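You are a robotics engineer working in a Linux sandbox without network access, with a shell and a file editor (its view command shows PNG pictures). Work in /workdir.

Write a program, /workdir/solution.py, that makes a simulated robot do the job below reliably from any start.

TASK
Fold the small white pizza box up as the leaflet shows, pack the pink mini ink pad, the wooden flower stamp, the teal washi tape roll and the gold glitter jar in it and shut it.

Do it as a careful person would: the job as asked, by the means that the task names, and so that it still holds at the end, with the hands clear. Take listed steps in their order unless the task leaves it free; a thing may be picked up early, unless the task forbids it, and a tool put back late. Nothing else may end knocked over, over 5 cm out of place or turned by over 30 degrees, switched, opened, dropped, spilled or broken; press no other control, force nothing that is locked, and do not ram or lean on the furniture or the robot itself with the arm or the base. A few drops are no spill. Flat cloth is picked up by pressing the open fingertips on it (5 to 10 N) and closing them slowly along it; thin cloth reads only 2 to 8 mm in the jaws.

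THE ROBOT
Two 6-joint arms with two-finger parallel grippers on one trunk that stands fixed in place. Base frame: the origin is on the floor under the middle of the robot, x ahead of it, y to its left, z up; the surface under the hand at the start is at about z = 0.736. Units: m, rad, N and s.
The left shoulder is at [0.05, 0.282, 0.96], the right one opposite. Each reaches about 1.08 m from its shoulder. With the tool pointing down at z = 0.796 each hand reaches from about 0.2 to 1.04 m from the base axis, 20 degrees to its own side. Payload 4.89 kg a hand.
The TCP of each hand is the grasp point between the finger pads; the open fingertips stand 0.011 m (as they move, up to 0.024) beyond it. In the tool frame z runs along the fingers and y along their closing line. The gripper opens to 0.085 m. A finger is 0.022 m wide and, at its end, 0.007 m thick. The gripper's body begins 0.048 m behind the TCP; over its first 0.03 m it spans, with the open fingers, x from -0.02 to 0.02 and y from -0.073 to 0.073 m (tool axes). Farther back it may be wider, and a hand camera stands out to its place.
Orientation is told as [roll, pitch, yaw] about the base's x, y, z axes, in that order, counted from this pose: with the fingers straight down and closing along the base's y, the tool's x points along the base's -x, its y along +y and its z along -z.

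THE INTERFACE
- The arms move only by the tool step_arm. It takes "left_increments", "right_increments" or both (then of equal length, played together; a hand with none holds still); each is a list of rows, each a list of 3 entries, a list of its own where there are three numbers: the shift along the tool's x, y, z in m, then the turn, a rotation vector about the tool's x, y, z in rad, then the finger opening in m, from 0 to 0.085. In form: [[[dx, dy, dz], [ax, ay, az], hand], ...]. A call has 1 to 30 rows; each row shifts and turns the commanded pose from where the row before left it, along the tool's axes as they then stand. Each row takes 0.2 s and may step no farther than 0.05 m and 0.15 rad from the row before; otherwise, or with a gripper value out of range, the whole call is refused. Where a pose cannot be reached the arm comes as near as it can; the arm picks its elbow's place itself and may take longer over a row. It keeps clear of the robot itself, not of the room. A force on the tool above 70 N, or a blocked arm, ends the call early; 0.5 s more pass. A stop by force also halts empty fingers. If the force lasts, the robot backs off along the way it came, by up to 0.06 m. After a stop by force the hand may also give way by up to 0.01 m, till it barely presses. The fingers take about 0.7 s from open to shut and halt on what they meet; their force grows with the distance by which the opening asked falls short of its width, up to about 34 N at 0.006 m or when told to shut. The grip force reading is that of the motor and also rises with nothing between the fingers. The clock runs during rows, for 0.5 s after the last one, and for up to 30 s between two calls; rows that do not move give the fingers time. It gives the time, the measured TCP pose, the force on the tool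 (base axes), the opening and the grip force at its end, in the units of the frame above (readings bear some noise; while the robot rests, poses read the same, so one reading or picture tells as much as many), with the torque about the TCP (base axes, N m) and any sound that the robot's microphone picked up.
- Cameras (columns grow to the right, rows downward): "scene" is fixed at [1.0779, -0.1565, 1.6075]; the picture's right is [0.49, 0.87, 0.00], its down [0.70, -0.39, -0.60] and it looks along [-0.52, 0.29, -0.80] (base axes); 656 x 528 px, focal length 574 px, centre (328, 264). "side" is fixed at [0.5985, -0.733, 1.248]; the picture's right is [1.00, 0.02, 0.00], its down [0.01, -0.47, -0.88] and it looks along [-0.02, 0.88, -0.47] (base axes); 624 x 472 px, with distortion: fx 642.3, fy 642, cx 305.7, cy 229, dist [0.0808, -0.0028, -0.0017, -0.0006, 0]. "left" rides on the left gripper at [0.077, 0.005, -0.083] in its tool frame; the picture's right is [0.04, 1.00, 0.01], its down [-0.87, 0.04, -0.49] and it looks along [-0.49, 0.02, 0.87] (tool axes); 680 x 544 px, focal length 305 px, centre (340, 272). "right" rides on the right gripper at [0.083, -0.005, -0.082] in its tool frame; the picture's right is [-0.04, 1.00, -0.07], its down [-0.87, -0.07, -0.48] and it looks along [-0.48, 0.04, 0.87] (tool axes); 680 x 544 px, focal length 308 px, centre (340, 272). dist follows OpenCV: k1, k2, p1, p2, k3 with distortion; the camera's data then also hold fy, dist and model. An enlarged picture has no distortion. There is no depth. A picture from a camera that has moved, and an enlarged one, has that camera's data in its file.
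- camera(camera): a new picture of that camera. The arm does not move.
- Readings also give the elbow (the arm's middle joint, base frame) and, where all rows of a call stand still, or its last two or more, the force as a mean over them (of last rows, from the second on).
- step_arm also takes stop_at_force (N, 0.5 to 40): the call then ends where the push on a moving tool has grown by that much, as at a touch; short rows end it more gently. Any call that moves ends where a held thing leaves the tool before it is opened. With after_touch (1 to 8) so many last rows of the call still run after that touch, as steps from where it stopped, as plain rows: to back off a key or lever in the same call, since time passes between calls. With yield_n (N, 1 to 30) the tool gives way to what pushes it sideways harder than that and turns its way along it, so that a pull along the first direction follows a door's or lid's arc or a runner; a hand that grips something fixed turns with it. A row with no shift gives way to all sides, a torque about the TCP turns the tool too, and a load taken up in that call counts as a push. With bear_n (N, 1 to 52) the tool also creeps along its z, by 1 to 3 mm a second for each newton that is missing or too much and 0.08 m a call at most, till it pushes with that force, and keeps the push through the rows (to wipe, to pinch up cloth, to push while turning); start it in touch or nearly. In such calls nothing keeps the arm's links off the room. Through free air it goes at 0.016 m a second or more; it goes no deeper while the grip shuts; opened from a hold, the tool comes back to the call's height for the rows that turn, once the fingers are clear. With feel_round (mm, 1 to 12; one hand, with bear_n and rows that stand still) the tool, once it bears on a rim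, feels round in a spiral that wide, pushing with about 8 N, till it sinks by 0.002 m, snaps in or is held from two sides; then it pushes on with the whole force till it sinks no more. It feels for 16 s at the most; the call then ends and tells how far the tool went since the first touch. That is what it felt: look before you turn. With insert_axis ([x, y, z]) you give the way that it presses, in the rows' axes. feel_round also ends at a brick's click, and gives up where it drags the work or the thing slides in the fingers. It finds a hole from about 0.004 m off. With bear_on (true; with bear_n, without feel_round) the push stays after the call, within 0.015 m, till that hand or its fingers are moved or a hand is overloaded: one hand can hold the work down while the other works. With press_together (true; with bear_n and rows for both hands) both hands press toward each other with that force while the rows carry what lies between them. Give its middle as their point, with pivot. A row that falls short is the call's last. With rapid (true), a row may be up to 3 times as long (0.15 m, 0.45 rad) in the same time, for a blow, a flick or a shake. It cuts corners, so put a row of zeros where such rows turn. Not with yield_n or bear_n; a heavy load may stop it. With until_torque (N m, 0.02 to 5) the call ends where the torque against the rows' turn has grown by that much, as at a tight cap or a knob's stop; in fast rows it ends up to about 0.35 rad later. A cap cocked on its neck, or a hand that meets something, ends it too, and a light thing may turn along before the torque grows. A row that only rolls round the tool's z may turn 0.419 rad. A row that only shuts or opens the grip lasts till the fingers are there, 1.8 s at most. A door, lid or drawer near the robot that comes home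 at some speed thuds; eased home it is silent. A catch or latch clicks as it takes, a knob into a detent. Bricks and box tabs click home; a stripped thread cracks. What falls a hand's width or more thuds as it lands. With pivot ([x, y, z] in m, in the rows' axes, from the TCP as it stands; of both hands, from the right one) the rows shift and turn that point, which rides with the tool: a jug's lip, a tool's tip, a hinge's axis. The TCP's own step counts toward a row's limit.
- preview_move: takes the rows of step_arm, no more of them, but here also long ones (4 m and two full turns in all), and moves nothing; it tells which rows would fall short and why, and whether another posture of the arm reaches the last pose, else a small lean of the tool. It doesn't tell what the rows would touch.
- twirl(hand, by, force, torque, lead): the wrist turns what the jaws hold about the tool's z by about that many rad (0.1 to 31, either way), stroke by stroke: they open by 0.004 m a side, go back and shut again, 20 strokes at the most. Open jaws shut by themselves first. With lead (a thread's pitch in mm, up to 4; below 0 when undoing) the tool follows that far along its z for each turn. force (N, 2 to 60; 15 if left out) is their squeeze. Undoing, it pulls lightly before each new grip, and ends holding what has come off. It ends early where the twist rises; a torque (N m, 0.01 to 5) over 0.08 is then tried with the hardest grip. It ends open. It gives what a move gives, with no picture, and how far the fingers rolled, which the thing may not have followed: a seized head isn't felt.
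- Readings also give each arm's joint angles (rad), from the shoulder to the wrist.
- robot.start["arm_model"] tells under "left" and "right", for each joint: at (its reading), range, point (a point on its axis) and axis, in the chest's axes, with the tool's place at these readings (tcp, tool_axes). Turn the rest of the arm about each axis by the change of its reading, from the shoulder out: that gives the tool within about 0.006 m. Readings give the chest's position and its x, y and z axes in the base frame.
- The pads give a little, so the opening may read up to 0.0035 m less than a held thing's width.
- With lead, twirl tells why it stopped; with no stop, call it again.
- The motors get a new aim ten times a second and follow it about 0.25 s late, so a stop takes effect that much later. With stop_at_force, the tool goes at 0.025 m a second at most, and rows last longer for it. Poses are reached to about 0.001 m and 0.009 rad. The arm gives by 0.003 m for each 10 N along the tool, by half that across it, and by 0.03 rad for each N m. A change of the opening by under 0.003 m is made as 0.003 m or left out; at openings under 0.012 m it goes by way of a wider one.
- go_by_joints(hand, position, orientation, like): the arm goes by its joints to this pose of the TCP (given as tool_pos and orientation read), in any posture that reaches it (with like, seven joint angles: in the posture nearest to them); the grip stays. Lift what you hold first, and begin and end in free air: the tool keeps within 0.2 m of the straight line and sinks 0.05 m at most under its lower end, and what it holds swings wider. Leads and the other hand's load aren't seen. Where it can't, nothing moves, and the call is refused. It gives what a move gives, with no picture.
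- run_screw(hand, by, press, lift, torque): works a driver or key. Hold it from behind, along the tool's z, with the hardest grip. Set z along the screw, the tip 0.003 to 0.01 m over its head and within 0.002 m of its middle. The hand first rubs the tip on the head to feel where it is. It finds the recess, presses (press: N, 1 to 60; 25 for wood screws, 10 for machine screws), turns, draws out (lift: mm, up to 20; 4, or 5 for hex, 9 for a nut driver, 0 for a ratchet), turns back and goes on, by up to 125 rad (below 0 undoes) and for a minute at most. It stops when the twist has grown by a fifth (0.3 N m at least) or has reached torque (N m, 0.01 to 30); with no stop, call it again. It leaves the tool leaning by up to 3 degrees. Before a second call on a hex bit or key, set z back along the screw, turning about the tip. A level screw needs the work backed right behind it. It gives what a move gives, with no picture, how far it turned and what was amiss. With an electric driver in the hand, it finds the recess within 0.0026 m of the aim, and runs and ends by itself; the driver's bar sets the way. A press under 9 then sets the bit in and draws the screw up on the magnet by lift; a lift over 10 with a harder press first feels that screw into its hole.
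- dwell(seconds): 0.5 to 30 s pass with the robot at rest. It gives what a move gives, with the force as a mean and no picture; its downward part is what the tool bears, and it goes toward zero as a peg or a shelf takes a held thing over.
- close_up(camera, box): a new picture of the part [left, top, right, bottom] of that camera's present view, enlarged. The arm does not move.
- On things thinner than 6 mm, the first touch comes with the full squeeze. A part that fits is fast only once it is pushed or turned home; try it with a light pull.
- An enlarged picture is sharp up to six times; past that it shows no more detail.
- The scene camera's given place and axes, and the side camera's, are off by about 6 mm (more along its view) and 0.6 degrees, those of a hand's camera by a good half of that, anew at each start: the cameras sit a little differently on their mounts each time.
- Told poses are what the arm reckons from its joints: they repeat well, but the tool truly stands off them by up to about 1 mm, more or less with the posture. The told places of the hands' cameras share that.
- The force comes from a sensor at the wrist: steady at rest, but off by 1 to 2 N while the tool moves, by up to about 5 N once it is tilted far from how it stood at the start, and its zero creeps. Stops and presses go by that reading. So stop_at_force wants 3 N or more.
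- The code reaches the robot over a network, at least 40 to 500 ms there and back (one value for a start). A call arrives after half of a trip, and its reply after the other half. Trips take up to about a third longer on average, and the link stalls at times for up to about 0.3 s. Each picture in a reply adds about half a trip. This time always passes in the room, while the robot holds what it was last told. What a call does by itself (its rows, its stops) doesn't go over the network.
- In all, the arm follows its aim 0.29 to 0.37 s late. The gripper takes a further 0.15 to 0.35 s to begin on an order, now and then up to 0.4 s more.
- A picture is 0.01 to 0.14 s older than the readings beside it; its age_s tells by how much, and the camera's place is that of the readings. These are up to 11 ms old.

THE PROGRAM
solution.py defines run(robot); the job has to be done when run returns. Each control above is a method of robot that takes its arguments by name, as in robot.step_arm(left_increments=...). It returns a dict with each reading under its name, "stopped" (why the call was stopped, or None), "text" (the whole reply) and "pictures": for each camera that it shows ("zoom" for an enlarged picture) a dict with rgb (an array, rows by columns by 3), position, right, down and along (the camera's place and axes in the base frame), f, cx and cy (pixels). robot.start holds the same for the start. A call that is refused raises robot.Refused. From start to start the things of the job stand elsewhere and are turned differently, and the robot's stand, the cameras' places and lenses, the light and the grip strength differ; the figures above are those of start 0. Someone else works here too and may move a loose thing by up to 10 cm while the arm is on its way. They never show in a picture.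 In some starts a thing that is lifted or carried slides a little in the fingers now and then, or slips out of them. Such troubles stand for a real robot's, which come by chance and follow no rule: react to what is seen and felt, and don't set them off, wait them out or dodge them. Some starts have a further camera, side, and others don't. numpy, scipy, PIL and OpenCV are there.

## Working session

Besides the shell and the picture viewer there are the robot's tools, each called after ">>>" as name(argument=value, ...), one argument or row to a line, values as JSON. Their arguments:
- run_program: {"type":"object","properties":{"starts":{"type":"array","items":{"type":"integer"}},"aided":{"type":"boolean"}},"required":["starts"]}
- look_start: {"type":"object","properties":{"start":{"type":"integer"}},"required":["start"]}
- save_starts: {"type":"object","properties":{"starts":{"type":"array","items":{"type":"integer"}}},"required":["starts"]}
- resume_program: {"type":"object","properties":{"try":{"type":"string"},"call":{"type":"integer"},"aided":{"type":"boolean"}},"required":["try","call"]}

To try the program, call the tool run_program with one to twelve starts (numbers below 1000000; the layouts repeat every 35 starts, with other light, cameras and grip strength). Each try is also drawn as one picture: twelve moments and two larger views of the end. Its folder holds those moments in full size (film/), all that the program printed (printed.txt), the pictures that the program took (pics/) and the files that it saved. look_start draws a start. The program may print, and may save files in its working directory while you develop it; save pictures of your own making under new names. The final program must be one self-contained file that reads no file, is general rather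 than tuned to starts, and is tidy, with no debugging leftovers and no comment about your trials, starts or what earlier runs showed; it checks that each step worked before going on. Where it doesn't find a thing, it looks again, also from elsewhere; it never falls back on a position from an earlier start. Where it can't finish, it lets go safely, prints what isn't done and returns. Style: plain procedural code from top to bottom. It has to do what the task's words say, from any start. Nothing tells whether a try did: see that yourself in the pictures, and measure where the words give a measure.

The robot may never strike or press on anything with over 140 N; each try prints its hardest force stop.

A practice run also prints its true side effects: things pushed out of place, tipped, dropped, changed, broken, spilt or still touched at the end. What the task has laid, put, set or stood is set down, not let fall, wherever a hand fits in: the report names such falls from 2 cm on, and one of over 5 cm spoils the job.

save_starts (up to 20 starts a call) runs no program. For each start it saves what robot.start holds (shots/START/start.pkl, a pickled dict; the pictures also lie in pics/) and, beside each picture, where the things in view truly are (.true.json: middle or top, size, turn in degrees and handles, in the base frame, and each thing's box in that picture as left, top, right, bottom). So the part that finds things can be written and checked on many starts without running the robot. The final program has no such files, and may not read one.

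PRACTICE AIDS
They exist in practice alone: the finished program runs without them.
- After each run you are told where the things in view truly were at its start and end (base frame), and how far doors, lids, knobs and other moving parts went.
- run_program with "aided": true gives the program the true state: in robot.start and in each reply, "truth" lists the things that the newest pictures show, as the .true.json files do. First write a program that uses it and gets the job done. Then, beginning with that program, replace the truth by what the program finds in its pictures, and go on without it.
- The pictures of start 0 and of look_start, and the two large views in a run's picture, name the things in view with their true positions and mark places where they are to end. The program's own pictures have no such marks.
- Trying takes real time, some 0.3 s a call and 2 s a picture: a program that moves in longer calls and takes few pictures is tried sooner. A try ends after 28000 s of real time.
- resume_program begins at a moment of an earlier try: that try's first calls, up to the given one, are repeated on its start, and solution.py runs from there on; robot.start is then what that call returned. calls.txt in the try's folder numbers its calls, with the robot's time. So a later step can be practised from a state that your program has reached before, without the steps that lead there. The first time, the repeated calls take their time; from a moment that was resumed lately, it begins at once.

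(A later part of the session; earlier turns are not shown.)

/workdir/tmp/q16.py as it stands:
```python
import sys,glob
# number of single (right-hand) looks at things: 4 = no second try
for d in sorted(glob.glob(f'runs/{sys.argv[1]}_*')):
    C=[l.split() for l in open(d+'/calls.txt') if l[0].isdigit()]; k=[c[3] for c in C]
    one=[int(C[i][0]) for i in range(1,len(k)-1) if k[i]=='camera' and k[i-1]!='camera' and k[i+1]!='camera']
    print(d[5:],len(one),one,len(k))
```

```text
truly, at the end (base frame, m): small white pizza box middle [0.656, 0.211, 0.75], turned -82.0 degrees; pink mini ink pad middle [0.686, 0.246, 0.763], turned -80.0 degrees; small white pizza box inside top [0.658, 0.212, 0.752], turned -82.0 degrees; wooden flower stamp middle [0.619, 0.244, 0.764], turned 98.0 degrees; teal washi tape roll middle [0.63, 0.177, 0.763], turned -26.0 degrees; gold glitter jar middle [0.698, 0.176, 0.765], turned -74.0 degrees; small white pizza box right lid wing middle [0.67, 0.142, 0.774], turned to 97.0 degrees (shut 90.0, open 0.0); small white pizza box left lid wing middle [0.65, 0.283, 0.774], turned to 89.7 degrees (shut 90.0, open 0.0); small white pizza box right side middle [0.667, 0.135, 0.77], turned to 88.9 degrees (shut 90.0, open 0.0); small white pizza box left side middle [0.646, 0.287, 0.77], turned to 88.9 degrees (shut 90.0, open 0.0); small white pizza box lid middle [0.663, 0.212, 0.789], turned to 92.9 degrees (shut 90.0, open 0.0); small white pizza box wall top middle [0.579, 0.2, 0.79], turned to 84.2 degrees (shut 90.0, open 0.0); small white pizza box right back ear middle [0.742, 0.168, 0.77], turned to 90.1 degrees (shut 90.0, open 0.0); small white pizza box right front ear middle [0.586, 0.148, 0.77], turned to 89.5 degrees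 (shut 90.0, open 0.0); small white pizza box left back ear middle [0.726, 0.276, 0.77], turned to 90.1 degrees (shut 90.0, open 0.0); small white pizza box left front ear middle [0.571, 0.252, 0.77], turned to 89.5 degrees (shut 90.0, open 0.0)
truly, parts that move: small white pizza box left back ear turns from 90 (shut) to 0 (open) degrees: 0 at the start, -21.9 to 156.2 on the way, 90.1 at the end; small white pizza box left lid wing turns from 90 (shut) to 0 (open) degrees: 0 at the start, 0 to 159.5 on the way, 89.7 at the end; small white pizza box back wall turns from 90 (shut) to 0 (open) degrees: -0 at the start, -0.2 to 90.6 on the way, 88.3 at the end; small white pizza box lid turns from 90 (shut) to 0 (open) degrees: 0 at the start, -0.7 to 92.9 on the way, 92.9 at the end; small white pizza box left side turns from 90 (shut) to 0 (open) degrees: 0 at the start, 0 to 143.6 on the way, 88.9 at the end; small white pizza box lid flap turns from 90 (shut) to 0 (open) degrees: 0 at the start, 0 to 113.9 on the way, 86.7 at the end; small white pizza box right lid wing turns from 90 (shut) to 0 (open) degrees: 0 at the start, 0 to 162.2 on the way, 97 at the end; small white pizza box right back ear turns from 90 (shut) to 0 (open) degrees: 0 at the start, -19.6 to 153.9 on the way, 90.1 at the end
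The box is folded, packed and shut.

start 150: the program ran to its end; ended at 1161 s after 488 calls; force stops 0; side effects: none; picture: runs/072_start150/film.png
truly, at the start (base frame, m): small white pizza box middle [0.47, 0.283, 0.737], turned 10.0 degrees; pink mini ink pad middle [0.453, 0.006, 0.753], turned 72.0 degrees; small white pizza box inside top [0.47, 0.285, 0.738], turned 10.0 degrees; wooden flower stamp middle [0.542, -0.046, 0.755], turned 6.0 degrees; teal washi tape roll middle [0.429, -0.09, 0.753], turned -126.0 degrees; gold glitter jar middle [0.501, -0.105, 0.757], turned -25.0 degrees; small goods board middle [0.501, -0.053, 0.739], turned -16.0 degrees; small white pizza box right side middle [0.565, 0.299, 0.737], turned to 0.0 degrees (shut 90.0, open 0.0); small white pizza box right front ear middle [0.582, 0.198, 0.737], turned to -0.0 degrees (shut 90.0, open 0.0); small white pizza box front wall middle [0.487, 0.183, 0.737], turned to -0.0 degrees (shut 90.0, open 0.0); small white pizza box right back ear middle [0.548, 0.398, 0.737], turned to 0.0 degrees (shut 90.0, open 0.0); small white pizza box back wall middle [0.453, 0.383, 0.737], turned to -0.0 degrees (shut 90.0, open 0.0); small white pizza box wall top middle [0.491, 0.161, 0.737], turned to 0.0 degrees (shut 90.0, open 0.0); small white pizza box left side middle [0.375, 0.267, 0.737], turned to 0.0 degrees (shut 90.0, open 0.0); small white pizza box inner wall middle [0.495, 0.138, 0.737], turned to 0.0 degrees (shut 90.0, open 0.0); small white pizza box left front ear middle [0.393, 0.166, 0.737], turned to -0.0 degrees (shut 90.0, open 0.0)
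truly, at the end (base frame, m): small white pizza box middle [0.463, 0.218, 0.737], turned -82.0 degrees; pink mini ink pad middle [0.491, 0.251, 0.749], turned 6.0 degrees; small white pizza box inside top [0.464, 0.218, 0.738], turned -82.0 degrees; wooden flower stamp middle [0.424, 0.249, 0.751], turned 99.0 degrees; teal washi tape roll middle [0.435, 0.183, 0.748], turned -168.0 degrees; gold glitter jar middle [0.502, 0.182, 0.752], turned 23.0 degrees; small white pizza box right lid wing middle [0.477, 0.148, 0.76], turned to 93.3 degrees (shut 90.0, open 0.0); small white pizza box left lid wing middle [0.456, 0.289, 0.76], turned to 90.2 degrees (shut 90.0, open 0.0); small white pizza box right side middle [0.473, 0.141, 0.757], turned to 89.0 degrees (shut 90.0, open 0.0); small white pizza box left side middle [0.452, 0.294, 0.757], turned to 89.0 degrees (shut 90.0, open 0.0); small white pizza box lid middle [0.469, 0.218, 0.775], turned to 93.0 degrees (shut 90.0, open 0.0); small white pizza box left back ear middle [0.532, 0.283, 0.757], turned to 90.2 degrees (shut 90.0, open 0.0); small white pizza box right back ear middle [0.548, 0.175, 0.757], turned to 90.2 degrees (shut 90.0, open 0.0); small white pizza box wall top middle [0.385, 0.206, 0.777], turned to 77.8 degrees (shut 90.0, open 0.0); small white pizza box right front ear middle [0.392, 0.154, 0.757], turned to 89.5 degrees (shut 90.0, open 0.0); small white pizza box left front ear middle [0.377, 0.258, 0.757], turned to 89.5 degrees (shut 90.0, open 0.0)
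truly, parts that move: small white pizza box right side turns from 90 (shut) to 0 (open) degrees: 0 at the start, 0 to 142.5 on the way, 89 at the end; small white pizza box right front ear turns from 90 (shut) to 0 (open) degrees: -0 at the start, -18.9 to 154.7 on the way, 89.5 at the end; small white pizza box front wall turns from 90 (shut) to 0 (open) degrees: -0 at the start, -0.1 to 90.8 on the way, 89.4 at the end; small white pizza box right back ear turns from 90 (shut) to 0 (open) degrees: 0 at the start, -18.8 to 155.8 on the way, 90.2 at the end; small white pizza box back wall turns from 90 (shut) to 0 (open) degrees: -0 at the start, -0.8 to 90.6 on the way, 87.8 at the end; small white pizza box wall top turns from 90 (shut) to 0 (open) degrees: 0 at the start, -0.1 to 80.8 on the way, 77.8 at the end; small white pizza box left side turns from 90 (shut) to 0 (open) degrees: 0 at the start, 0 to 144.7 on the way, 89 at the end; small white pizza box inner wall turns from 90 (shut) to 0 (open) degrees: 0 at the start, 0 to 126.4 on the way, 100.9 at the end
The box is folded, packed and shut.

start 151: the program ran to its end; ended at 1342 s after 490 calls; force stops 0; side effects: none; picture: runs/072_start151/film.png
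truly, at the start (base frame, m): small white pizza box middle [0.709, 0.18, 0.734], turned -74.0 degrees; pink mini ink pad middle [0.687, -0.187, 0.75], turned 80.0 degrees; small white pizza box inside top [0.71, 0.181, 0.735], turned -74.0 degrees; wooden flower stamp middle [0.655, -0.117, 0.753], turned 27.0 degrees; teal washi tape roll middle [0.769, -0.122, 0.751], turned 124.0 degrees; gold glitter jar middle [0.746, -0.062, 0.755], turned 155.0 degrees; small white pizza box left front ear middle [0.584, 0.244, 0.734], turned to 0.0 degrees (shut 90.0, open 0.0); small white pizza box left side middle [0.682, 0.272, 0.734], turned to 0.0 degrees (shut 90.0, open 0.0); small white pizza box front wall middle [0.611, 0.152, 0.734], turned to -0.0 degrees (shut 90.0, open 0.0); small white pizza box wall top middle [0.59, 0.145, 0.734], turned to 0.0 degrees (shut 90.0, open 0.0); small white pizza box inner wall middle [0.568, 0.139, 0.734], turned to 0.0 degrees (shut 90.0, open 0.0); small white pizza box left back ear middle [0.778, 0.3, 0.734], turned to 0.0 degrees (shut 90.0, open 0.0); small white pizza box right front ear middle [0.637, 0.059, 0.734], turned to 0.0 degrees (shut 90.0, open 0.0); small white pizza box back wall middle [0.806, 0.208, 0.734], turned to -0.0 degrees (shut 90.0, open 0.0); small white pizza box right side middle [0.736, 0.088, 0.734], turned to 0.0 degrees (shut 90.0, open 0.0); small goods board middle [0.719, -0.128, 0.736], turned 115.0 degrees
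truly, at the end (base frame, m): small white pizza box middle [0.6, 0.178, 0.734], turned -81.0 degrees; pink mini ink pad middle [0.629, 0.211, 0.746], turned 9.0 degrees; small white pizza box inside top [0.601, 0.178, 0.735], turned -81.0 degrees; wooden flower stamp middle [0.563, 0.209, 0.749], turned 99.0 degrees; teal washi tape roll middle [0.575, 0.141, 0.746], turned 83.0 degrees; gold glitter jar middle [0.643, 0.144, 0.75], turned -160.0 degrees; small white pizza box right lid wing middle [0.615, 0.108, 0.757], turned to 94.1 degrees (shut 90.0, open 0.0); small white pizza box left lid wing middle [0.592, 0.248, 0.757], turned to 95.5 degrees (shut 90.0, open 0.0); small white pizza box right side middle [0.612, 0.102, 0.754], turned to 89.0 degrees (shut 90.0, open 0.0); small white pizza box left side middle [0.587, 0.253, 0.754], turned to 89.0 degrees (shut 90.0, open 0.0); small white pizza box lid middle [0.606, 0.179, 0.772], turned to 92.8 degrees (shut 90.0, open 0.0); small white pizza box left back ear middle [0.668, 0.244, 0.754], turned to 89.8 degrees (shut 90.0, open 0.0); small white pizza box right back ear middle [0.686, 0.136, 0.754], turned to 89.9 degrees (shut 90.0, open 0.0); small white pizza box wall top middle [0.522, 0.165, 0.773], turned to 84.3 degrees (shut 90.0, open 0.0); small white pizza box right front ear middle [0.531, 0.113, 0.754], turned to 89.5 degrees (shut 90.0, open 0.0); small white pizza box left front ear middle [0.514, 0.217, 0.754], turned to 89.5 degrees (shut 90.0, open 0.0)
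truly, parts that move: small white pizza box left front ear turns from 90 (shut) to 0 (open) degrees: 0 at the start, -23.4 to 153.2 on the way, 89.5 at the end; small white pizza box left side turns from 90 (shut) to 0 (open) degrees: 0 at the start, 0 to 144.2 on the way, 89 at the end; small white pizza box front wall turns from 90 (shut) to 0 (open) degrees: -0 at the start, -0 to 91.2 on the way, 89.2 at the end; small white pizza box wall top turns from 90 (shut) to 0 (open) degrees: 0 at the start, -0.9 to 98.7 on the way, 84.3 at the end; small white pizza box inner wall turns from 90 (shut) to 0 (open) degrees: 0 at the start, -1.7 to 107.9 on the way, 94.6 at the end; small white pizza box left back ear turns from 90 (shut) to 0 (open) degrees: 0 at the start, -23.4 to 152.3 on the way, 89.8 at the end; small white pizza box right front ear turns from 90 (shut) to 0 (open) degrees: 0 at the start, -20.3 to 153.1 on the way, 89.5 at the end; small white pizza box back wall turns from 90 (shut) to 0 (open) degrees: -0 at the start, -0.1 to 90.6 on the way, 87.9 at the end
The box is folded, packed and shut.

start 152: the program ran to its end; ended at 1196 s after 456 calls; force stops 0; side effects: none; picture: runs/072_start152/film.png
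truly, at the start (base frame, m): small white pizza box middle [0.685, 0.156, 0.741], turned -81.0 degrees; pink mini ink pad middle [0.703, -0.06, 0.758], turned 87.0 degrees; small white pizza box inside top [0.687, 0.156, 0.742], turned -81.0 degrees; wooden flower stamp middle [0.7, -0.143, 0.761], turned -47.0 degrees; teal washi tape roll middle [0.627, -0.15, 0.758], turned -109.0 degrees; gold glitter jar middle [0.633, -0.035, 0.762], turned -78.0 degrees; small goods board middle [0.669, -0.083, 0.744], turned -88.0 degrees; small white pizza box left side middle [0.67, 0.251, 0.741], turned to 0.0 degrees (shut 90.0, open 0.0); small white pizza box left front ear middle [0.569, 0.234, 0.741], turned to 0.0 degrees (shut 90.0, open 0.0); small white pizza box left back ear middle [0.769, 0.267, 0.741], turned to 0.0 degrees (shut 90.0, open 0.0); small white pizza box front wall middle [0.585, 0.139, 0.741], turned to -0.0 degrees (shut 90.0, open 0.0); small white pizza box wall top middle [0.563, 0.136, 0.741], turned to 0.0 degrees (shut 90.0, open 0.0); small white pizza box inner wall middle [0.54, 0.132, 0.741], turned to 0.0 degrees (shut 90.0, open 0.0); flowered tea towel middle [0.939, -0.411, 0.761], its own corners [[0.888, -0.269, 0.74], [0.986, -0.377, 0.742], [0.902, -0.502, 0.741], [0.957, -0.405, 0.803]], 22% lying open; small white pizza box back wall middle [0.785, 0.172, 0.741], turned to -0.0 degrees (shut 90.0, open 0.0); small white pizza box right front ear middle [0.6, 0.045, 0.741], turned to 0.0 degrees (shut 90.0, open 0.0)
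truly, at the end (base frame, m): small white pizza box middle [0.595, 0.179, 0.741], turned -81.0 degrees; pink mini ink pad middle [0.623, 0.212, 0.753], turned 11.0 degrees; small white pizza box inside top [0.597, 0.179, 0.742], turned -81.0 degrees; wooden flower stamp middle [0.556, 0.21, 0.755], turned -81.0 degrees; teal washi tape roll middle [0.569, 0.144, 0.753], turned -151.0 degrees; gold glitter jar middle [0.635, 0.145, 0.756], turned -29.0 degrees; small white pizza box left lid wing middle [0.589, 0.25, 0.764], turned to 95.4 degrees (shut 90.0, open 0.0); small white pizza box right lid wing middle [0.61, 0.11, 0.764], turned to 94.9 degrees (shut 90.0, open 0.0); small white pizza box left side middle [0.584, 0.255, 0.761], turned to 89.1 degrees (shut 90.0, open 0.0); small white pizza box right side middle [0.607, 0.103, 0.761], turned to 89.0 degrees (shut 90.0, open 0.0); small white pizza box lid middle [0.602, 0.18, 0.779], turned to 93.6 degrees (shut 90.0, open 0.0); small white pizza box left back ear middle [0.664, 0.245, 0.761], turned to 89.6 degrees (shut 90.0, open 0.0); small white pizza box right back ear middle [0.681, 0.137, 0.761], turned to 89.5 degrees (shut 90.0, open 0.0); small white pizza box wall top middle [0.517, 0.167, 0.781], turned to 77.9 degrees (shut 90.0, open 0.0); small white pizza box left front ear middle [0.51, 0.219, 0.761], turned to 89.5 degrees (shut 90.0, open 0.0); small white pizza box right front ear middle [0.525, 0.115, 0.761], turned to 89.5 degrees (shut 90.0, open 0.0)
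truly, parts that move: small white pizza box left side turns from 90 (shut) to 0 (open) degrees: 0 at the start, 0 to 143.7 on the way, 89.1 at the end; small white pizza box left front ear turns from 90 (shut) to 0 (open) degrees: 0 at the start, -22 to 153.5 on the way, 89.5 at the end; small white pizza box left back ear turns from 90 (shut) to 0 (open) degrees: 0 at the start, -22 to 153.9 on the way, 89.6 at the end; small white pizza box front wall turns from 90 (shut) to 0 (open) degrees: -0 at the start, -0.1 to 90.8 on the way, 89.4 at the end; small white pizza box wall top turns from 90 (shut) to 0 (open) degrees: 0 at the start, 0 to 80.3 on the way, 77.9 at the end; small white pizza box inner wall turns from 90 (shut) to 0 (open) degrees: 0 at the start, 0 to 126 on the way, 100.8 at the end; small white pizza box back wall turns from 90 (shut) to 0 (open) degrees: -0 at the start, -0.8 to 90.6 on the way, 87.5 at the end; small white pizza box right front ear turns from 90 (shut) to 0 (open) degrees: 0 at the start, -17.4 to 153.8 on the way, 89.5 at the end
The box is folded, packed and shut.

start 153: the program ran to its end; ended at 1246 s after 495 calls; force stops 0; side effects: none; picture: runs/072_start153/film.png
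truly, at the start (base frame, m): small white pizza box middle [0.782, 0.181, 0.733], turned -140.0 degrees; pink mini ink pad middle [0.776, -0.109, 0.751], turned 178.0 degrees; small white pizza box inside top [0.783, 0.179, 0.734], turned -140.0 degrees; wooden flower stamp middle [0.736, -0.168, 0.752], turned -12.0 degrees; teal washi tape roll middle [0.677, -0.101, 0.749], turned -171.0 degrees; gold glitter jar middle [0.634, -0.171, 0.754], turned 174.0 degrees; small white pizza box right front ear middle [0.642, 0.198, 0.733], turned to 0.0 degrees (shut 90.0, open 0.0); small white pizza box inner wall middle [0.688, 0.294, 0.733], turned to 0.0 degrees (shut 90.0, open 0.0); small white pizza box wall top middle [0.702, 0.276, 0.733], turned to 0.0 degrees (shut 90.0, open 0.0); small white pizza box front wall middle [0.717, 0.259, 0.733], turned to -0.0 degrees (shut 90.0, open 0.0); small goods board middle [0.708, -0.132, 0.735], turned -113.0 degrees; small white pizza box right side middle [0.707, 0.119, 0.733], turned to 0.0 degrees (shut 90.0, open 0.0); small white pizza box left front ear middle [0.79, 0.321, 0.733], turned to 0.0 degrees (shut 90.0, open 0.0); flowered tea towel middle [0.761, -0.5, 0.752], its own corners [[0.777, -0.351, 0.732], [0.818, -0.49, 0.734], [0.688, -0.567, 0.732], [0.78, -0.503, 0.795]], 22% lying open; small white pizza box left side middle [0.856, 0.242, 0.733], turned to 0.0 degrees (shut 90.0, open 0.0)
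truly, at the end (base frame, m): small white pizza box middle [0.668, 0.121, 0.733], turned -86.0 degrees; pink mini ink pad middle [0.7, 0.154, 0.745], turned 92.0 degrees; small white pizza box inside top [0.67, 0.121, 0.734], turned -86.0 degrees; wooden flower stamp middle [0.633, 0.157, 0.747], turned 94.0 degrees; teal washi tape roll middle [0.641, 0.089, 0.744], turned 143.0 degrees; gold glitter jar middle [0.708, 0.083, 0.748], turned -142.0 degrees; small white pizza box left lid wing middle [0.667, 0.193, 0.756], turned to 89.9 degrees (shut 90.0, open 0.0); small white pizza box right lid wing middle [0.677, 0.051, 0.756], turned to 95.1 degrees (shut 90.0, open 0.0); small white pizza box left side middle [0.663, 0.198, 0.752], turned to 89.0 degrees (shut 90.0, open 0.0); small white pizza box right side middle [0.674, 0.044, 0.752], turned to 89.0 degrees (shut 90.0, open 0.0); small white pizza box lid middle [0.675, 0.122, 0.771], turned to 92.6 degrees (shut 90.0, open 0.0); small white pizza box wall top middle [0.59, 0.116, 0.772], turned to 78.2 degrees (shut 90.0, open 0.0); small white pizza box left back ear middle [0.743, 0.181, 0.752], turned to 89.3 degrees (shut 90.0, open 0.0); small white pizza box right back ear middle [0.751, 0.072, 0.752], turned to 89.3 degrees (shut 90.0, open 0.0); small white pizza box right front ear middle [0.594, 0.063, 0.753], turned to 89.5 degrees (shut 90.0, open 0.0); small white pizza box left front ear middle [0.587, 0.168, 0.753], turned to 89.5 degrees (shut 90.0, open 0.0)
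truly, parts that move: small white pizza box right front ear turns from 90 (shut) to 0 (open) degrees: 0 at the start, -17.5 to 155 on the way, 89.5 at the end; small white pizza box inner wall turns from 90 (shut) to 0 (open) degrees: 0 at the start, -0.8 to 125.8 on the way, 100.5 at the end; small white pizza box wall top turns from 90 (shut) to 0 (open) degrees: 0 at the start, -0.5 to 80.7 on the way, 78.2 at the end; small white pizza box front wall turns from 90 (shut) to 0 (open) degrees: -0 at the start, -0.5 to 90.8 on the way, 89.4 at the end; small white pizza box right side turns from 90 (shut) to 0 (open) degrees: 0 at the start, 0 to 142 on the way, 89 at the end; small white pizza box left front ear turns from 90 (shut) to 0 (open) degrees: 0 at the start, -21.2 to 153.6 on the way, 89.5 at the end; small white pizza box left side turns from 90 (shut) to 0 (open) degrees: 0 at the start, 0 to 143.4 on the way, 89 at the end; small white pizza box right back ear turns from 90 (shut) to 0 (open) degrees: 0 at the start, -17.5 to 155.3 on the way, 89.3 at the end
The box is folded, packed and shut.
```

```bash
cd /workdir && python3 tmp/q16.py 072 && cat > tmp/q15.py <<'E'
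import sys,glob,cv2,numpy as np
rows=[]
for d in sorted(glob.glob(f'runs/{sys.argv[1]}')):
    k=[l.split()[3] for l in open(d+'/calls.txt') if l[0].isdigit()]
    last=max(i for i in range(1,len(k)-1) if k[i]=='camera' and k[i-1]!='camera' and k[i+1]!='camera'); after=k[last+1:].count('camera')
    P=sorted(glob.glob(d+'/pics/*.png'),key=lambda f:int(f.split('/')[-1].split('_')[0]))
    ims=[cv2.resize(cv2.imread(f)[80:350,190:490],None,fx=.75,fy=.75,interpolation=cv2.INTER_AREA) for f in (P[-after],P[-2])]
    cv2.putText(ims[0],d[-3:],(4,20),0,.7,(0,0,255),2); rows.append(np.hstack(ims))
while len(rows)%3: rows.append(0*rows[0])
cv2.imwrite('tmp/c.png',np.vstack([np.hstack(rows[i:i+3]) for i in range(0,len(rows),3)]))
E
rm tmp/c.png; python3 tmp/q15.py '072_*' && ls tmp/c.png
```

```text
072_start142 6 [386, 406, 426, 443, 447, 467] 518
072_start143 4 [339, 358, 377, 397] 439
072_start144 4 [343, 363, 382, 402] 446
072_start145 4 [361, 380, 401, 420] 462
072_start146 4 [350, 371, 391, 410] 453
072_start147 4 [341, 361, 381, 400] 442
072_start148 4 [364, 383, 403, 423] 466
072_start149 4 [407, 426, 446, 467] 521
072_start150 4 [387, 406, 426, 445] 488
072_start151 7 [350, 369, 384, 388, 406, 427, 447] 490
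072_start152 4 [352, 371, 391, 412] 456
072_start153 4 [384, 403, 423, 443] 495
tmp/c.png
```

View /workdir/tmp/c.png

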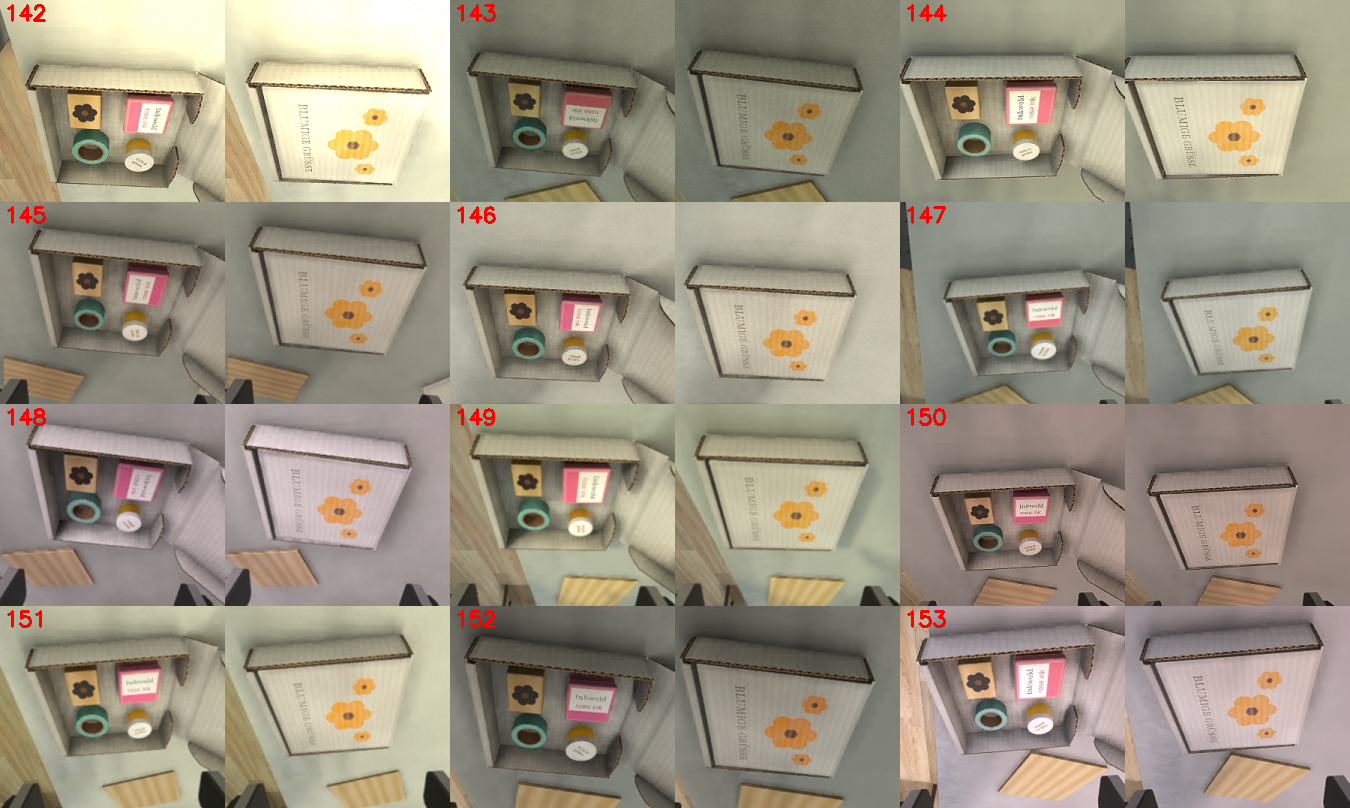

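```bash
cd /workdir && cat > tmp/q17.py <<'E'
import sys,glob,cv2,numpy as np
rows=[]
for d in [x for a in sys.argv[1:] for x in sorted(glob.glob(f'runs/{a}_*'))]:
    C=[l.split() for l in open(d+'/calls.txt') if l[0].isdigit()]; k=[c[3] for c in C]
    one=[i for i in range(1,len(k)-1) if k[i]=='camera' and k[i-1]!='camera' and k[i+1]!='camera']
    if len(one)==4: continue
    P=sorted(glob.glob(d+'/pics/*.png'),key=lambda f:int(f.split('/')[-1].split('_')[0]))
    short=[a for a,b in zip(one,one[1:]) if 8<b-a<19]
    for a in short: print(d[5:],C[a][0],[round(float(C[j+1][1])-float(C[j][1]),1) for j in range(a,a+12)])
    s=one.index(short[0]) if short else 0
    ims=[cv2.resize(cv2.imread(P[-k[i:].count('camera')])[150:544,120:560],None,fx=.5,fy=.5,interpolation=cv2.INTER_AREA) for i in one[s:s+2]]
    cv2.putText(ims[0],d[-3:],(4,20),0,.7,(0,0,255),2); rows.append(np.hstack(ims))
while len(rows)%3: rows.append(0*rows[0])
cv2.imwrite('tmp/c.png',np.vstack([np.hstack(rows[i:i+3]) for i in range(0,len(rows),3)]))
E
rm tmp/c.png; python3 tmp/q17.py 071 072
```

```text
071_start133 410 [9.9, 2.2, 2.6, 2.8, 2.0, 1.7, 6.2, 1.0, 1.2, 0.1, 0.3, 9.9]
071_start135 391 [10.8, 2.1, 2.4, 2.7, 2.1, 1.5, 5.1, 1.1, 0.1, 0.1, 9.9, 6.5]
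071_start137 435 [12.5, 2.2, 2.5, 2.6, 1.6, 2.1, 0.9, 3.6, 1.1, 0.1, 0.2, 10.0]
071_start139 393 [13.0, 2.4, 2.6, 3.2, 2.8, 2.0, 3.9, 1.2, 1.3, 0.5, 0.5, 10.3]
072_start142 426 [12.7, 2.2, 2.5, 2.3, 2.0, 1.8, 2.1, 0.9, 3.2, 1.1, 0.2, 0.2]
072_start151 369 [12.9, 2.2, 2.5, 2.7, 2.3, 1.6, 3.7, 1.2, 0.2, 0.4, 9.3, 6.8]
072_start151 388 [17.1, 1.0, 1.2, 0.3, 0.3, 2.8, 1.2, 0.2, 0.4, 2.7, 1.2, 0.3]
```

View /workdir/tmp/c.png

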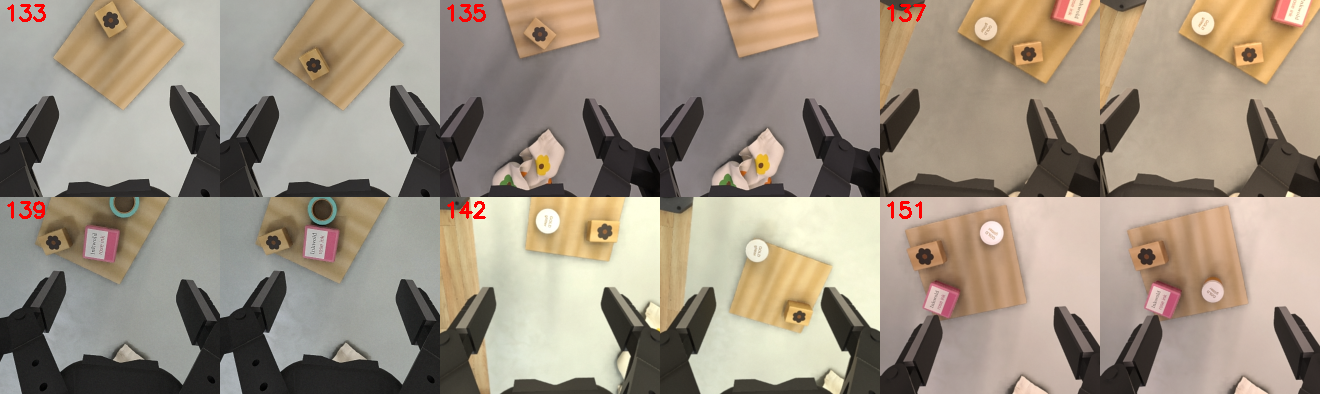

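```bash
cd /workdir; md5sum solution.py
```

```text
65a74bb706575f789370ba873cb1ba73  solution.py
```

>>> run_program(
  starts=[154,155,156,157,158,159,160,161,162,163,164,165],
)

```text
start 154: the program ran to its end; ended at 1308 s after 492 calls; force stops 0; side effects: none; picture: runs/073_start154/film.png
truly, at the start (base frame, m): small white pizza box middle [0.58, 0.189, 0.744], turned -37.0 degrees; pink mini ink pad middle [0.597, -0.084, 0.761], turned 11.0 degrees; small white pizza box inside top [0.581, 0.191, 0.745], turned -37.0 degrees; wooden flower stamp middle [0.695, -0.101, 0.762], turned -128.0 degrees; teal washi tape roll middle [0.585, -0.149, 0.76], turned -2.0 degrees; gold glitter jar middle [0.635, -0.189, 0.765], turned 20.0 degrees; small white pizza box left back ear middle [0.565, 0.327, 0.744], turned to 0.0 degrees (shut 90.0, open 0.0); small white pizza box left side middle [0.504, 0.248, 0.744], turned to 0.0 degrees (shut 90.0, open 0.0); small white pizza box back wall middle [0.642, 0.27, 0.744], turned to -0.0 degrees (shut 90.0, open 0.0); small goods board middle [0.633, -0.134, 0.746], turned -27.0 degrees; small white pizza box left lid wing middle [0.633, 0.401, 0.744], turned to 0.0 degrees (shut 90.0, open 0.0); small white pizza box right back ear middle [0.718, 0.211, 0.744], turned to 0.0 degrees (shut 90.0, open 0.0); small white pizza box lid middle [0.7, 0.346, 0.744], turned to 0.0 degrees (shut 90.0, open 0.0); small white pizza box right side middle [0.657, 0.131, 0.744], turned to 0.0 degrees (shut 90.0, open 0.0); small white pizza box left front ear middle [0.442, 0.166, 0.744], turned to 0.0 degrees (shut 90.0, open 0.0); small white pizza box front wall middle [0.519, 0.109,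 0.744], turned to -0.0 degrees (shut 90.0, open 0.0)
truly, at the end (base frame, m): small white pizza box middle [0.587, 0.193, 0.744], turned -80.0 degrees; pink mini ink pad middle [0.618, 0.228, 0.756], turned 10.0 degrees; small white pizza box inside top [0.589, 0.193, 0.745], turned -80.0 degrees; wooden flower stamp middle [0.549, 0.223, 0.757], turned -80.0 degrees; teal washi tape roll middle [0.563, 0.157, 0.755], turned -71.0 degrees; gold glitter jar middle [0.628, 0.159, 0.76], turned 73.0 degrees; small white pizza box left lid wing middle [0.578, 0.263, 0.767], turned to 94.6 degrees (shut 90.0, open 0.0); small white pizza box right lid wing middle [0.604, 0.124, 0.767], turned to 94.1 degrees (shut 90.0, open 0.0); small white pizza box left side middle [0.573, 0.268, 0.763], turned to 89.0 degrees (shut 90.0, open 0.0); small white pizza box right side middle [0.601, 0.117, 0.763], turned to 89.0 degrees (shut 90.0, open 0.0); small white pizza box lid middle [0.594, 0.194, 0.782], turned to 93.1 degrees (shut 90.0, open 0.0); small white pizza box left back ear middle [0.654, 0.26, 0.764], turned to 90.6 degrees (shut 90.0, open 0.0); small white pizza box right back ear middle [0.674, 0.153, 0.764], turned to 90.6 degrees (shut 90.0, open 0.0); small white pizza box wall top middle [0.51, 0.178, 0.784], turned to 77.6 degrees (shut 90.0, open 0.0); small white pizza box left front ear middle [0.501, 0.23, 0.764], turned to 89.5 degrees (shut 90.0, open 0.0); small white pizza box right front ear middle [0.52, 0.127, 0.764], turned to 89.5 degrees (shut 90.0, open 0.0)
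truly, parts that move: small white pizza box left back ear turns from 90 (shut) to 0 (open) degrees: 0 at the start, -19.4 to 156.3 on the way, 90.6 at the end; small white pizza box left side turns from 90 (shut) to 0 (open) degrees: 0 at the start, 0 to 142.7 on the way, 89 at the end; small white pizza box back wall turns from 90 (shut) to 0 (open) degrees: -0 at the start, -0.6 to 90.6 on the way, 87.8 at the end; small white pizza box left lid wing turns from 90 (shut) to 0 (open) degrees: 0 at the start, 0 to 158.1 on the way, 94.6 at the end; small white pizza box right back ear turns from 90 (shut) to 0 (open) degrees: 0 at the start, -21.2 to 155.2 on the way, 90.6 at the end; small white pizza box lid turns from 90 (shut) to 0 (open) degrees: 0 at the start, 0 to 93.1 on the way, 93.1 at the end; small white pizza box right side turns from 90 (shut) to 0 (open) degrees: 0 at the start, 0 to 143.4 on the way, 89 at the end; small white pizza box left front ear turns from 90 (shut) to 0 (open) degrees: 0 at the start, -19.4 to 154.9 on the way, 89.5 at the end
The box is folded, packed and shut.

start 155: the program ran to its end; ended at 1221 s after 503 calls; force stops 0; side effects: none; picture: runs/073_start155/film.png
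truly, at the start (base frame, m): small white pizza box middle [0.668, 0.178, 0.733], turned 35.0 degrees; pink mini ink pad middle [0.785, -0.113, 0.751], turned 80.0 degrees; small white pizza box inside top [0.667, 0.179, 0.735], turned 35.0 degrees; wooden flower stamp middle [0.867, -0.076, 0.752], turned 9.0 degrees; teal washi tape roll middle [0.809, -0.179, 0.75], turned 89.0 degrees; gold glitter jar middle [0.877, -0.135, 0.755], turned -151.0 degrees; small white pizza box right back ear middle [0.688, 0.315, 0.733], turned to 0.0 degrees (shut 90.0, open 0.0); small white pizza box right side middle [0.746, 0.233, 0.733], turned to 0.0 degrees (shut 90.0, open 0.0); small white pizza box back wall middle [0.609, 0.26, 0.733], turned to -0.0 degrees (shut 90.0, open 0.0); small white pizza box right lid wing middle [0.623, 0.391, 0.733], turned to 0.0 degrees (shut 90.0, open 0.0); small white pizza box lid middle [0.554, 0.339, 0.733], turned to -0.0 degrees (shut 90.0, open 0.0); small white pizza box left back ear middle [0.532, 0.204, 0.733], turned to 0.0 degrees (shut 90.0, open 0.0); small white pizza box right front ear middle [0.805, 0.15, 0.733], turned to -0.0 degrees (shut 90.0, open 0.0); small white pizza box left side middle [0.589, 0.122, 0.733], turned to 0.0 degrees (shut 90.0, open 0.0); small white pizza box front wall middle [0.726, 0.095, 0.733], turned to -0.0 degrees (shut 90.0, open 0.0); small white pizza box left lid wing middle [0.482, 0.291, 0.733], turned to 0.0 degrees (shut 90.0, open 0.0)
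truly, at the end (base frame, m): small white pizza box middle [0.642, 0.183, 0.733], turned -82.0 degrees; pink mini ink pad middle [0.67, 0.217, 0.746], turned 8.0 degrees; small white pizza box inside top [0.644, 0.183, 0.735], turned -82.0 degrees; wooden flower stamp middle [0.604, 0.213, 0.747], turned 98.0 degrees; teal washi tape roll middle [0.615, 0.147, 0.745], turned 37.0 degrees; gold glitter jar middle [0.682, 0.148, 0.75], turned -103.0 degrees; small white pizza box right lid wing middle [0.657, 0.114, 0.755], turned to 95.5 degrees (shut 90.0, open 0.0); small white pizza box left lid wing middle [0.636, 0.254, 0.755], turned to 92.8 degrees (shut 90.0, open 0.0); small white pizza box right side middle [0.653, 0.107, 0.753], turned to 89.4 degrees (shut 90.0, open 0.0); small white pizza box left side middle [0.631, 0.259, 0.753], turned to 89.4 degrees (shut 90.0, open 0.0); small white pizza box lid middle [0.649, 0.184, 0.769], turned to 94.8 degrees (shut 90.0, open 0.0); small white pizza box wall top middle [0.564, 0.172, 0.773], turned to 77.8 degrees (shut 90.0, open 0.0); small white pizza box right back ear middle [0.727, 0.141, 0.753], turned to 90.4 degrees (shut 90.0, open 0.0); small white pizza box left back ear middle [0.712, 0.248, 0.753], turned to 89.8 degrees (shut 90.0, open 0.0); small white pizza box right front ear middle [0.572, 0.12, 0.753], turned to 89.5 degrees (shut 90.0, open 0.0); small white pizza box left front ear middle [0.557, 0.224, 0.753], turned to 89.5 degrees (shut 90.0, open 0.0)
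truly, parts that move: small white pizza box right back ear turns from 90 (shut) to 0 (open) degrees: 0 at the start, -22.4 to 155.6 on the way, 90.4 at the end; small white pizza box right side turns from 90 (shut) to 0 (open) degrees: 0 at the start, 0 to 143.8 on the way, 89.4 at the end; small white pizza box back wall turns from 90 (shut) to 0 (open) degrees: -0 at the start, -0.8 to 90.6 on the way, 88.5 at the end; small white pizza box right lid wing turns from 90 (shut) to 0 (open) degrees: 0 at the start, 0 to 160 on the way, 95.5 at the end; small white pizza box lid turns from 90 (shut) to 0 (open) degrees: -0 at the start, -0 to 94.8 on the way, 94.8 at the end; small white pizza box left back ear turns from 90 (shut) to 0 (open) degrees: 0 at the start, -20.3 to 157 on the way, 89.8 at the end; small white pizza box right front ear turns from 90 (shut) to 0 (open) degrees: -0 at the start, -22.4 to 151.6 on the way, 89.5 at the end; small white pizza box left side turns from 90 (shut) to 0 (open) degrees: 0 at the start, 0 to 143.1 on the way, 89.4 at the end
The box is folded, packed and shut.

start 156: the program ran to its end; ended at 1141 s after 457 calls; force stops 0; side effects: none; picture: runs/073_start156/film.png
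truly, at the start (base frame, m): small white pizza box middle [0.592, 0.159, 0.735], turned -52.0 degrees; pink mini ink pad middle [0.501, -0.095, 0.752], turned 73.0 degrees; small white pizza box inside top [0.593, 0.16, 0.736], turned -52.0 degrees; wooden flower stamp middle [0.45, -0.16, 0.753], turned 46.0 degrees; teal washi tape roll middle [0.387, -0.093, 0.751], turned -152.0 degrees; gold glitter jar middle [0.44, -0.052, 0.756], turned -165.0 degrees; small white pizza box left back ear middle [0.612, 0.296, 0.735], turned to 0.0 degrees (shut 90.0, open 0.0); small white pizza box left side middle [0.533, 0.235, 0.735], turned to 0.0 degrees (shut 90.0, open 0.0); small white pizza box back wall middle [0.672, 0.221, 0.735], turned to -0.0 degrees (shut 90.0, open 0.0); small white pizza box left lid wing middle [0.696, 0.35, 0.735], turned to 0.0 degrees (shut 90.0, open 0.0); small white pizza box lid middle [0.748, 0.28, 0.735], turned to 0.0 degrees (shut 90.0, open 0.0); small goods board middle [0.468, -0.102, 0.737], turned -135.0 degrees; small white pizza box left front ear middle [0.452, 0.172, 0.735], turned to -0.0 degrees (shut 90.0, open 0.0); small white pizza box right back ear middle [0.73, 0.145, 0.735], turned to 0.0 degrees (shut 90.0, open 0.0); small white pizza box front wall middle [0.512, 0.097, 0.735], turned to -0.0 degrees (shut 90.0, open 0.0); small white pizza box right side middle [0.651, 0.083, 0.735], turned to 0.0 degrees (shut 90.0, open 0.0)
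truly, at the end (base frame, m): small white pizza box middle [0.573, 0.166, 0.735], turned -85.0 degrees; pink mini ink pad middle [0.603, 0.2, 0.747], turned 4.0 degrees; small white pizza box inside top [0.574, 0.166, 0.736], turned -85.0 degrees; wooden flower stamp middle [0.536, 0.201, 0.748], turned 96.0 degrees; teal washi tape roll middle [0.546, 0.133, 0.746], turned 164.0 degrees; gold glitter jar middle [0.611, 0.132, 0.751], turned -109.0 degrees; small white pizza box left lid wing middle [0.57, 0.237, 0.757], turned to 95.8 degrees (shut 90.0, open 0.0); small white pizza box right lid wing middle [0.584, 0.096, 0.757], turned to 95.2 degrees (shut 90.0, open 0.0); small white pizza box left side middle [0.565, 0.242, 0.754], turned to 89.1 degrees (shut 90.0, open 0.0); small white pizza box right side middle [0.58, 0.09, 0.754], turned to 89.1 degrees (shut 90.0, open 0.0); small white pizza box lid middle [0.579, 0.167, 0.772], turned to 93.8 degrees (shut 90.0, open 0.0); small white pizza box left back ear middle [0.645, 0.228, 0.754], turned to 89.3 degrees (shut 90.0, open 0.0); small white pizza box right back ear middle [0.656, 0.119, 0.754], turned to 89.3 degrees (shut 90.0, open 0.0); small white pizza box wall top middle [0.494, 0.159, 0.774], turned to 79.3 degrees (shut 90.0, open 0.0); small white pizza box right front ear middle [0.499, 0.106, 0.754], turned to 89.5 degrees (shut 90.0, open 0.0); small white pizza box left front ear middle [0.489, 0.211, 0.754], turned to 89.5 degrees (shut 90.0, open 0.0)
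truly, parts that move: small white pizza box left back ear turns from 90 (shut) to 0 (open) degrees: 0 at the start, -18.5 to 156.4 on the way, 89.3 at the end; small white pizza box left side turns from 90 (shut) to 0 (open) degrees: 0 at the start, 0 to 142.4 on the way, 89.1 at the end; small white pizza box back wall turns from 90 (shut) to 0 (open) degrees: -0 at the start, -0.8 to 90.6 on the way, 87.5 at the end; small white pizza box left lid wing turns from 90 (shut) to 0 (open) degrees: 0 at the start, 0 to 160.4 on the way, 95.8 at the end; small white pizza box lid turns from 90 (shut) to 0 (open) degrees: 0 at the start, 0 to 93.8 on the way, 93.8 at the end; small white pizza box left front ear turns from 90 (shut) to 0 (open) degrees: -0 at the start, -18.5 to 155.5 on the way, 89.5 at the end; small white pizza box right back ear turns from 90 (shut) to 0 (open) degrees: 0 at the start, -20.6 to 153.6 on the way, 89.3 at the end; small white pizza box front wall turns from 90 (shut) to 0 (open) degrees: -0 at the start, -0.1 to 90.8 on the way, 89.3 at the end
The box is folded, packed and shut.

start 157: the program ran to its end; ended at 489 s after 256 calls; force stops 0; side effects: none; picture: runs/073_start157/film.png
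truly, at the start (base frame, m): small white pizza box middle [0.531, 0.182, 0.739], turned -62.0 degrees; pink mini ink pad middle [0.563, -0.159, 0.755], turned -22.0 degrees; small white pizza box inside top [0.533, 0.182, 0.74], turned -62.0 degrees; wooden flower stamp middle [0.481, -0.114, 0.756], turned -25.0 degrees; teal washi tape roll middle [0.591, -0.105, 0.754], turned -162.0 degrees; gold glitter jar middle [0.544, -0.03, 0.758], turned 174.0 degrees; small white pizza box back wall middle [0.62, 0.23, 0.739], turned to -0.0 degrees (shut 90.0, open 0.0); small white pizza box lid middle [0.705, 0.276, 0.739], turned to 0.0 degrees (shut 90.0, open 0.0); small white pizza box right back ear middle [0.665, 0.145, 0.739], turned to 0.0 degrees (shut 90.0, open 0.0); small white pizza box right lid wing middle [0.748, 0.201, 0.739], turned to 0.0 degrees (shut 90.0, open 0.0); small white pizza box left back ear middle [0.574, 0.314, 0.739], turned to 0.0 degrees (shut 90.0, open 0.0); small white pizza box left lid wing middle [0.666, 0.353, 0.739], turned to 0.0 degrees (shut 90.0, open 0.0); small white pizza box right side middle [0.577, 0.097, 0.739], turned to 0.0 degrees (shut 90.0, open 0.0); small white pizza box lid flap middle [0.785, 0.319, 0.739], turned to 0.0 degrees (shut 90.0, open 0.0); small white pizza box left side middle [0.485, 0.266, 0.739], turned to 0.0 degrees (shut 90.0, open 0.0); pizza box leaflet middle [0.93, 0.27, 0.87], turned -81.0 degrees
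truly, at the end (base frame, m): small white pizza box middle [0.531, 0.182, 0.739], turned -62.0 degrees; pink mini ink pad middle [0.563, -0.159, 0.755], turned -22.0 degrees; small white pizza box inside top [0.533, 0.182, 0.74], turned -62.0 degrees; wooden flower stamp middle [0.481, -0.114, 0.756], turned -25.0 degrees; teal washi tape roll middle [0.591, -0.105, 0.754], turned -162.0 degrees; gold glitter jar middle [0.544, -0.03, 0.758], turned 174.0 degrees; small white pizza box right side middle [0.577, 0.097, 0.739], turned to 0.0 degrees (shut 90.0, open 0.0); small white pizza box left side middle [0.485, 0.266, 0.739], turned to 0.0 degrees (shut 90.0, open 0.0); small white pizza box left back ear middle [0.574, 0.314, 0.739], turned to 0.0 degrees (shut 90.0, open 0.0); small white pizza box right front ear middle [0.487, 0.048, 0.739], turned to 0.0 degrees (shut 90.0, open 0.0); small white pizza box front wall middle [0.442, 0.133, 0.739], turned to -0.0 degrees (shut 90.0, open 0.0); small white pizza box wall top middle [0.422, 0.122, 0.739], turned to 0.0 degrees (shut 90.0, open 0.0); small white pizza box back wall middle [0.62, 0.23, 0.739], turned to -0.0 degrees (shut 90.0, open 0.0); small white pizza box right back ear middle [0.665, 0.145, 0.739], turned to 0.0 degrees (shut 90.0, open 0.0); small white pizza box inner wall middle [0.402, 0.112, 0.739], turned to 0.0 degrees (shut 90.0, open 0.0); small white pizza box left front ear middle [0.396, 0.217, 0.739], turned to 0.0 degrees (shut 90.0, open 0.0)
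truly, parts that move: small white pizza box back wall turns from 90 (shut) to 0 (open) degrees: -0 at the start, -0 to -0 on the way, -0 at the end; small white pizza box lid turns from 90 (shut) to 0 (open) degrees: 0 at the start, 0 to 0 on the way, 0 at the end; small white pizza box right back ear turns from 90 (shut) to 0 (open) degrees: 0 at the start, 0 to 0 on the way, 0 at the end; small white pizza box right lid wing turns from 90 (shut) to 0 (open) degrees: 0 at the start, 0 to 0 on the way, 0 at the end; small white pizza box left back ear turns from 90 (shut) to 0 (open) degrees: 0 at the start, 0 to 0 on the way, 0 at the end; small white pizza box left lid wing turns from 90 (shut) to 0 (open) degrees: 0 at the start, 0 to 0 on the way, 0 at the end; small white pizza box right side turns from 90 (shut) to 0 (open) degrees: 0 at the start, 0 to 0 on the way, 0 at the end; small white pizza box lid flap turns from 90 (shut) to 0 (open) degrees: 0 at the start, 0 to 0 on the way, 0 at the end
Not done: folding the box, packing the things, shutting the box (the flat box cannot be turned to face the robot).

start 158: the program ran to its end; ended at 1097 s after 454 calls; force stops 0; side effects: none; picture: runs/073_start158/film.png
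truly, at the start (base frame, m): small white pizza box middle [0.553, 0.279, 0.75], turned -89.0 degrees; pink mini ink pad middle [0.408, -0.024, 0.768], turned -64.0 degrees; small white pizza box inside top [0.555, 0.279, 0.752], turned -89.0 degrees; wooden flower stamp middle [0.406, 0.052, 0.769], turned 38.0 degrees; teal washi tape roll middle [0.503, -0.027, 0.767], turned -70.0 degrees; gold glitter jar middle [0.485, 0.056, 0.771], turned 73.0 degrees; small white pizza box left back ear middle [0.651, 0.377, 0.75], turned to 0.0 degrees (shut 90.0, open 0.0); small white pizza box left side middle [0.55, 0.375, 0.75], turned to 0.0 degrees (shut 90.0, open 0.0); small white pizza box left lid wing middle [0.75, 0.371, 0.75], turned to 0.0 degrees (shut 90.0, open 0.0); small white pizza box back wall middle [0.654, 0.281, 0.75], turned to -0.0 degrees (shut 90.0, open 0.0); small white pizza box left front ear middle [0.448, 0.372, 0.75], turned to 0.0 degrees (shut 90.0, open 0.0); small white pizza box lid middle [0.75, 0.284, 0.75], turned to 0.0 degrees (shut 90.0, open 0.0); small white pizza box front wall middle [0.452, 0.276, 0.75], turned to -0.0 degrees (shut 90.0, open 0.0); small white pizza box wall top middle [0.429, 0.275, 0.75], turned to 0.0 degrees (shut 90.0, open 0.0); small white pizza box right back ear middle [0.656, 0.185, 0.75], turned to 0.0 degrees (shut 90.0, open 0.0); small white pizza box lid flap middle [0.842, 0.286, 0.75], turned to 0.0 degrees (shut 90.0, open 0.0)
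truly, at the end (base frame, m): small white pizza box middle [0.534, 0.251, 0.75], turned -81.0 degrees; pink mini ink pad middle [0.561, 0.284, 0.763], turned -81.0 degrees; small white pizza box inside top [0.536, 0.252, 0.752], turned -81.0 degrees; wooden flower stamp middle [0.495, 0.281, 0.764], turned 99.0 degrees; teal washi tape roll middle [0.507, 0.215, 0.762], turned -111.0 degrees; gold glitter jar middle [0.573, 0.214, 0.766], turned 122.0 degrees; small white pizza box right lid wing middle [0.549, 0.182, 0.773], turned to 94.5 degrees (shut 90.0, open 0.0); small white pizza box left lid wing middle [0.528, 0.322, 0.773], turned to 94.5 degrees (shut 90.0, open 0.0); small white pizza box right side middle [0.546, 0.176, 0.77], turned to 89.1 degrees (shut 90.0, open 0.0); small white pizza box left side middle [0.522, 0.327, 0.77], turned to 89.1 degrees (shut 90.0, open 0.0); small white pizza box lid middle [0.541, 0.252, 0.788], turned to 93.6 degrees (shut 90.0, open 0.0); small white pizza box left back ear middle [0.603, 0.317, 0.77], turned to 90.2 degrees (shut 90.0, open 0.0); small white pizza box right back ear middle [0.62, 0.209, 0.77], turned to 89.9 degrees (shut 90.0, open 0.0); small white pizza box wall top middle [0.456, 0.239, 0.79], turned to 79.4 degrees (shut 90.0, open 0.0); small white pizza box right front ear middle [0.465, 0.188, 0.77], turned to 89.5 degrees (shut 90.0, open 0.0); small white pizza box left front ear middle [0.449, 0.291, 0.77], turned to 89.5 degrees (shut 90.0, open 0.0)
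truly, parts that move: small white pizza box left back ear turns from 90 (shut) to 0 (open) degrees: 0 at the start, -24.4 to 153.4 on the way, 90.2 at the end; small white pizza box left side turns from 90 (shut) to 0 (open) degrees: 0 at the start, 0 to 144.6 on the way, 89.1 at the end; small white pizza box left lid wing turns from 90 (shut) to 0 (open) degrees: 0 at the start, 0 to 158.1 on the way, 94.5 at the end; small white pizza box back wall turns from 90 (shut) to 0 (open) degrees: -0 at the start, -0.8 to 90.6 on the way, 87.7 at the end; small white pizza box left front ear turns from 90 (shut) to 0 (open) degrees: 0 at the start, -24.5 to 153.3 on the way, 89.5 at the end; small white pizza box lid turns from 90 (shut) to 0 (open) degrees: 0 at the start, -0.2 to 93.6 on the way, 93.6 at the end; small white pizza box front wall turns from 90 (shut) to 0 (open) degrees: -0 at the start, -0.1 to 90.8 on the way, 89.3 at the end; small white pizza box wall top turns from 90 (shut) to 0 (open) degrees: 0 at the start, -0.1 to 81.7 on the way, 79.4 at the end
The box is folded, packed and shut.

start 159: the program ran to its end; ended at 1402 s after 513 calls; force stops 1, the hardest at 70 N; side effects: none; picture: runs/073_start159/film.png
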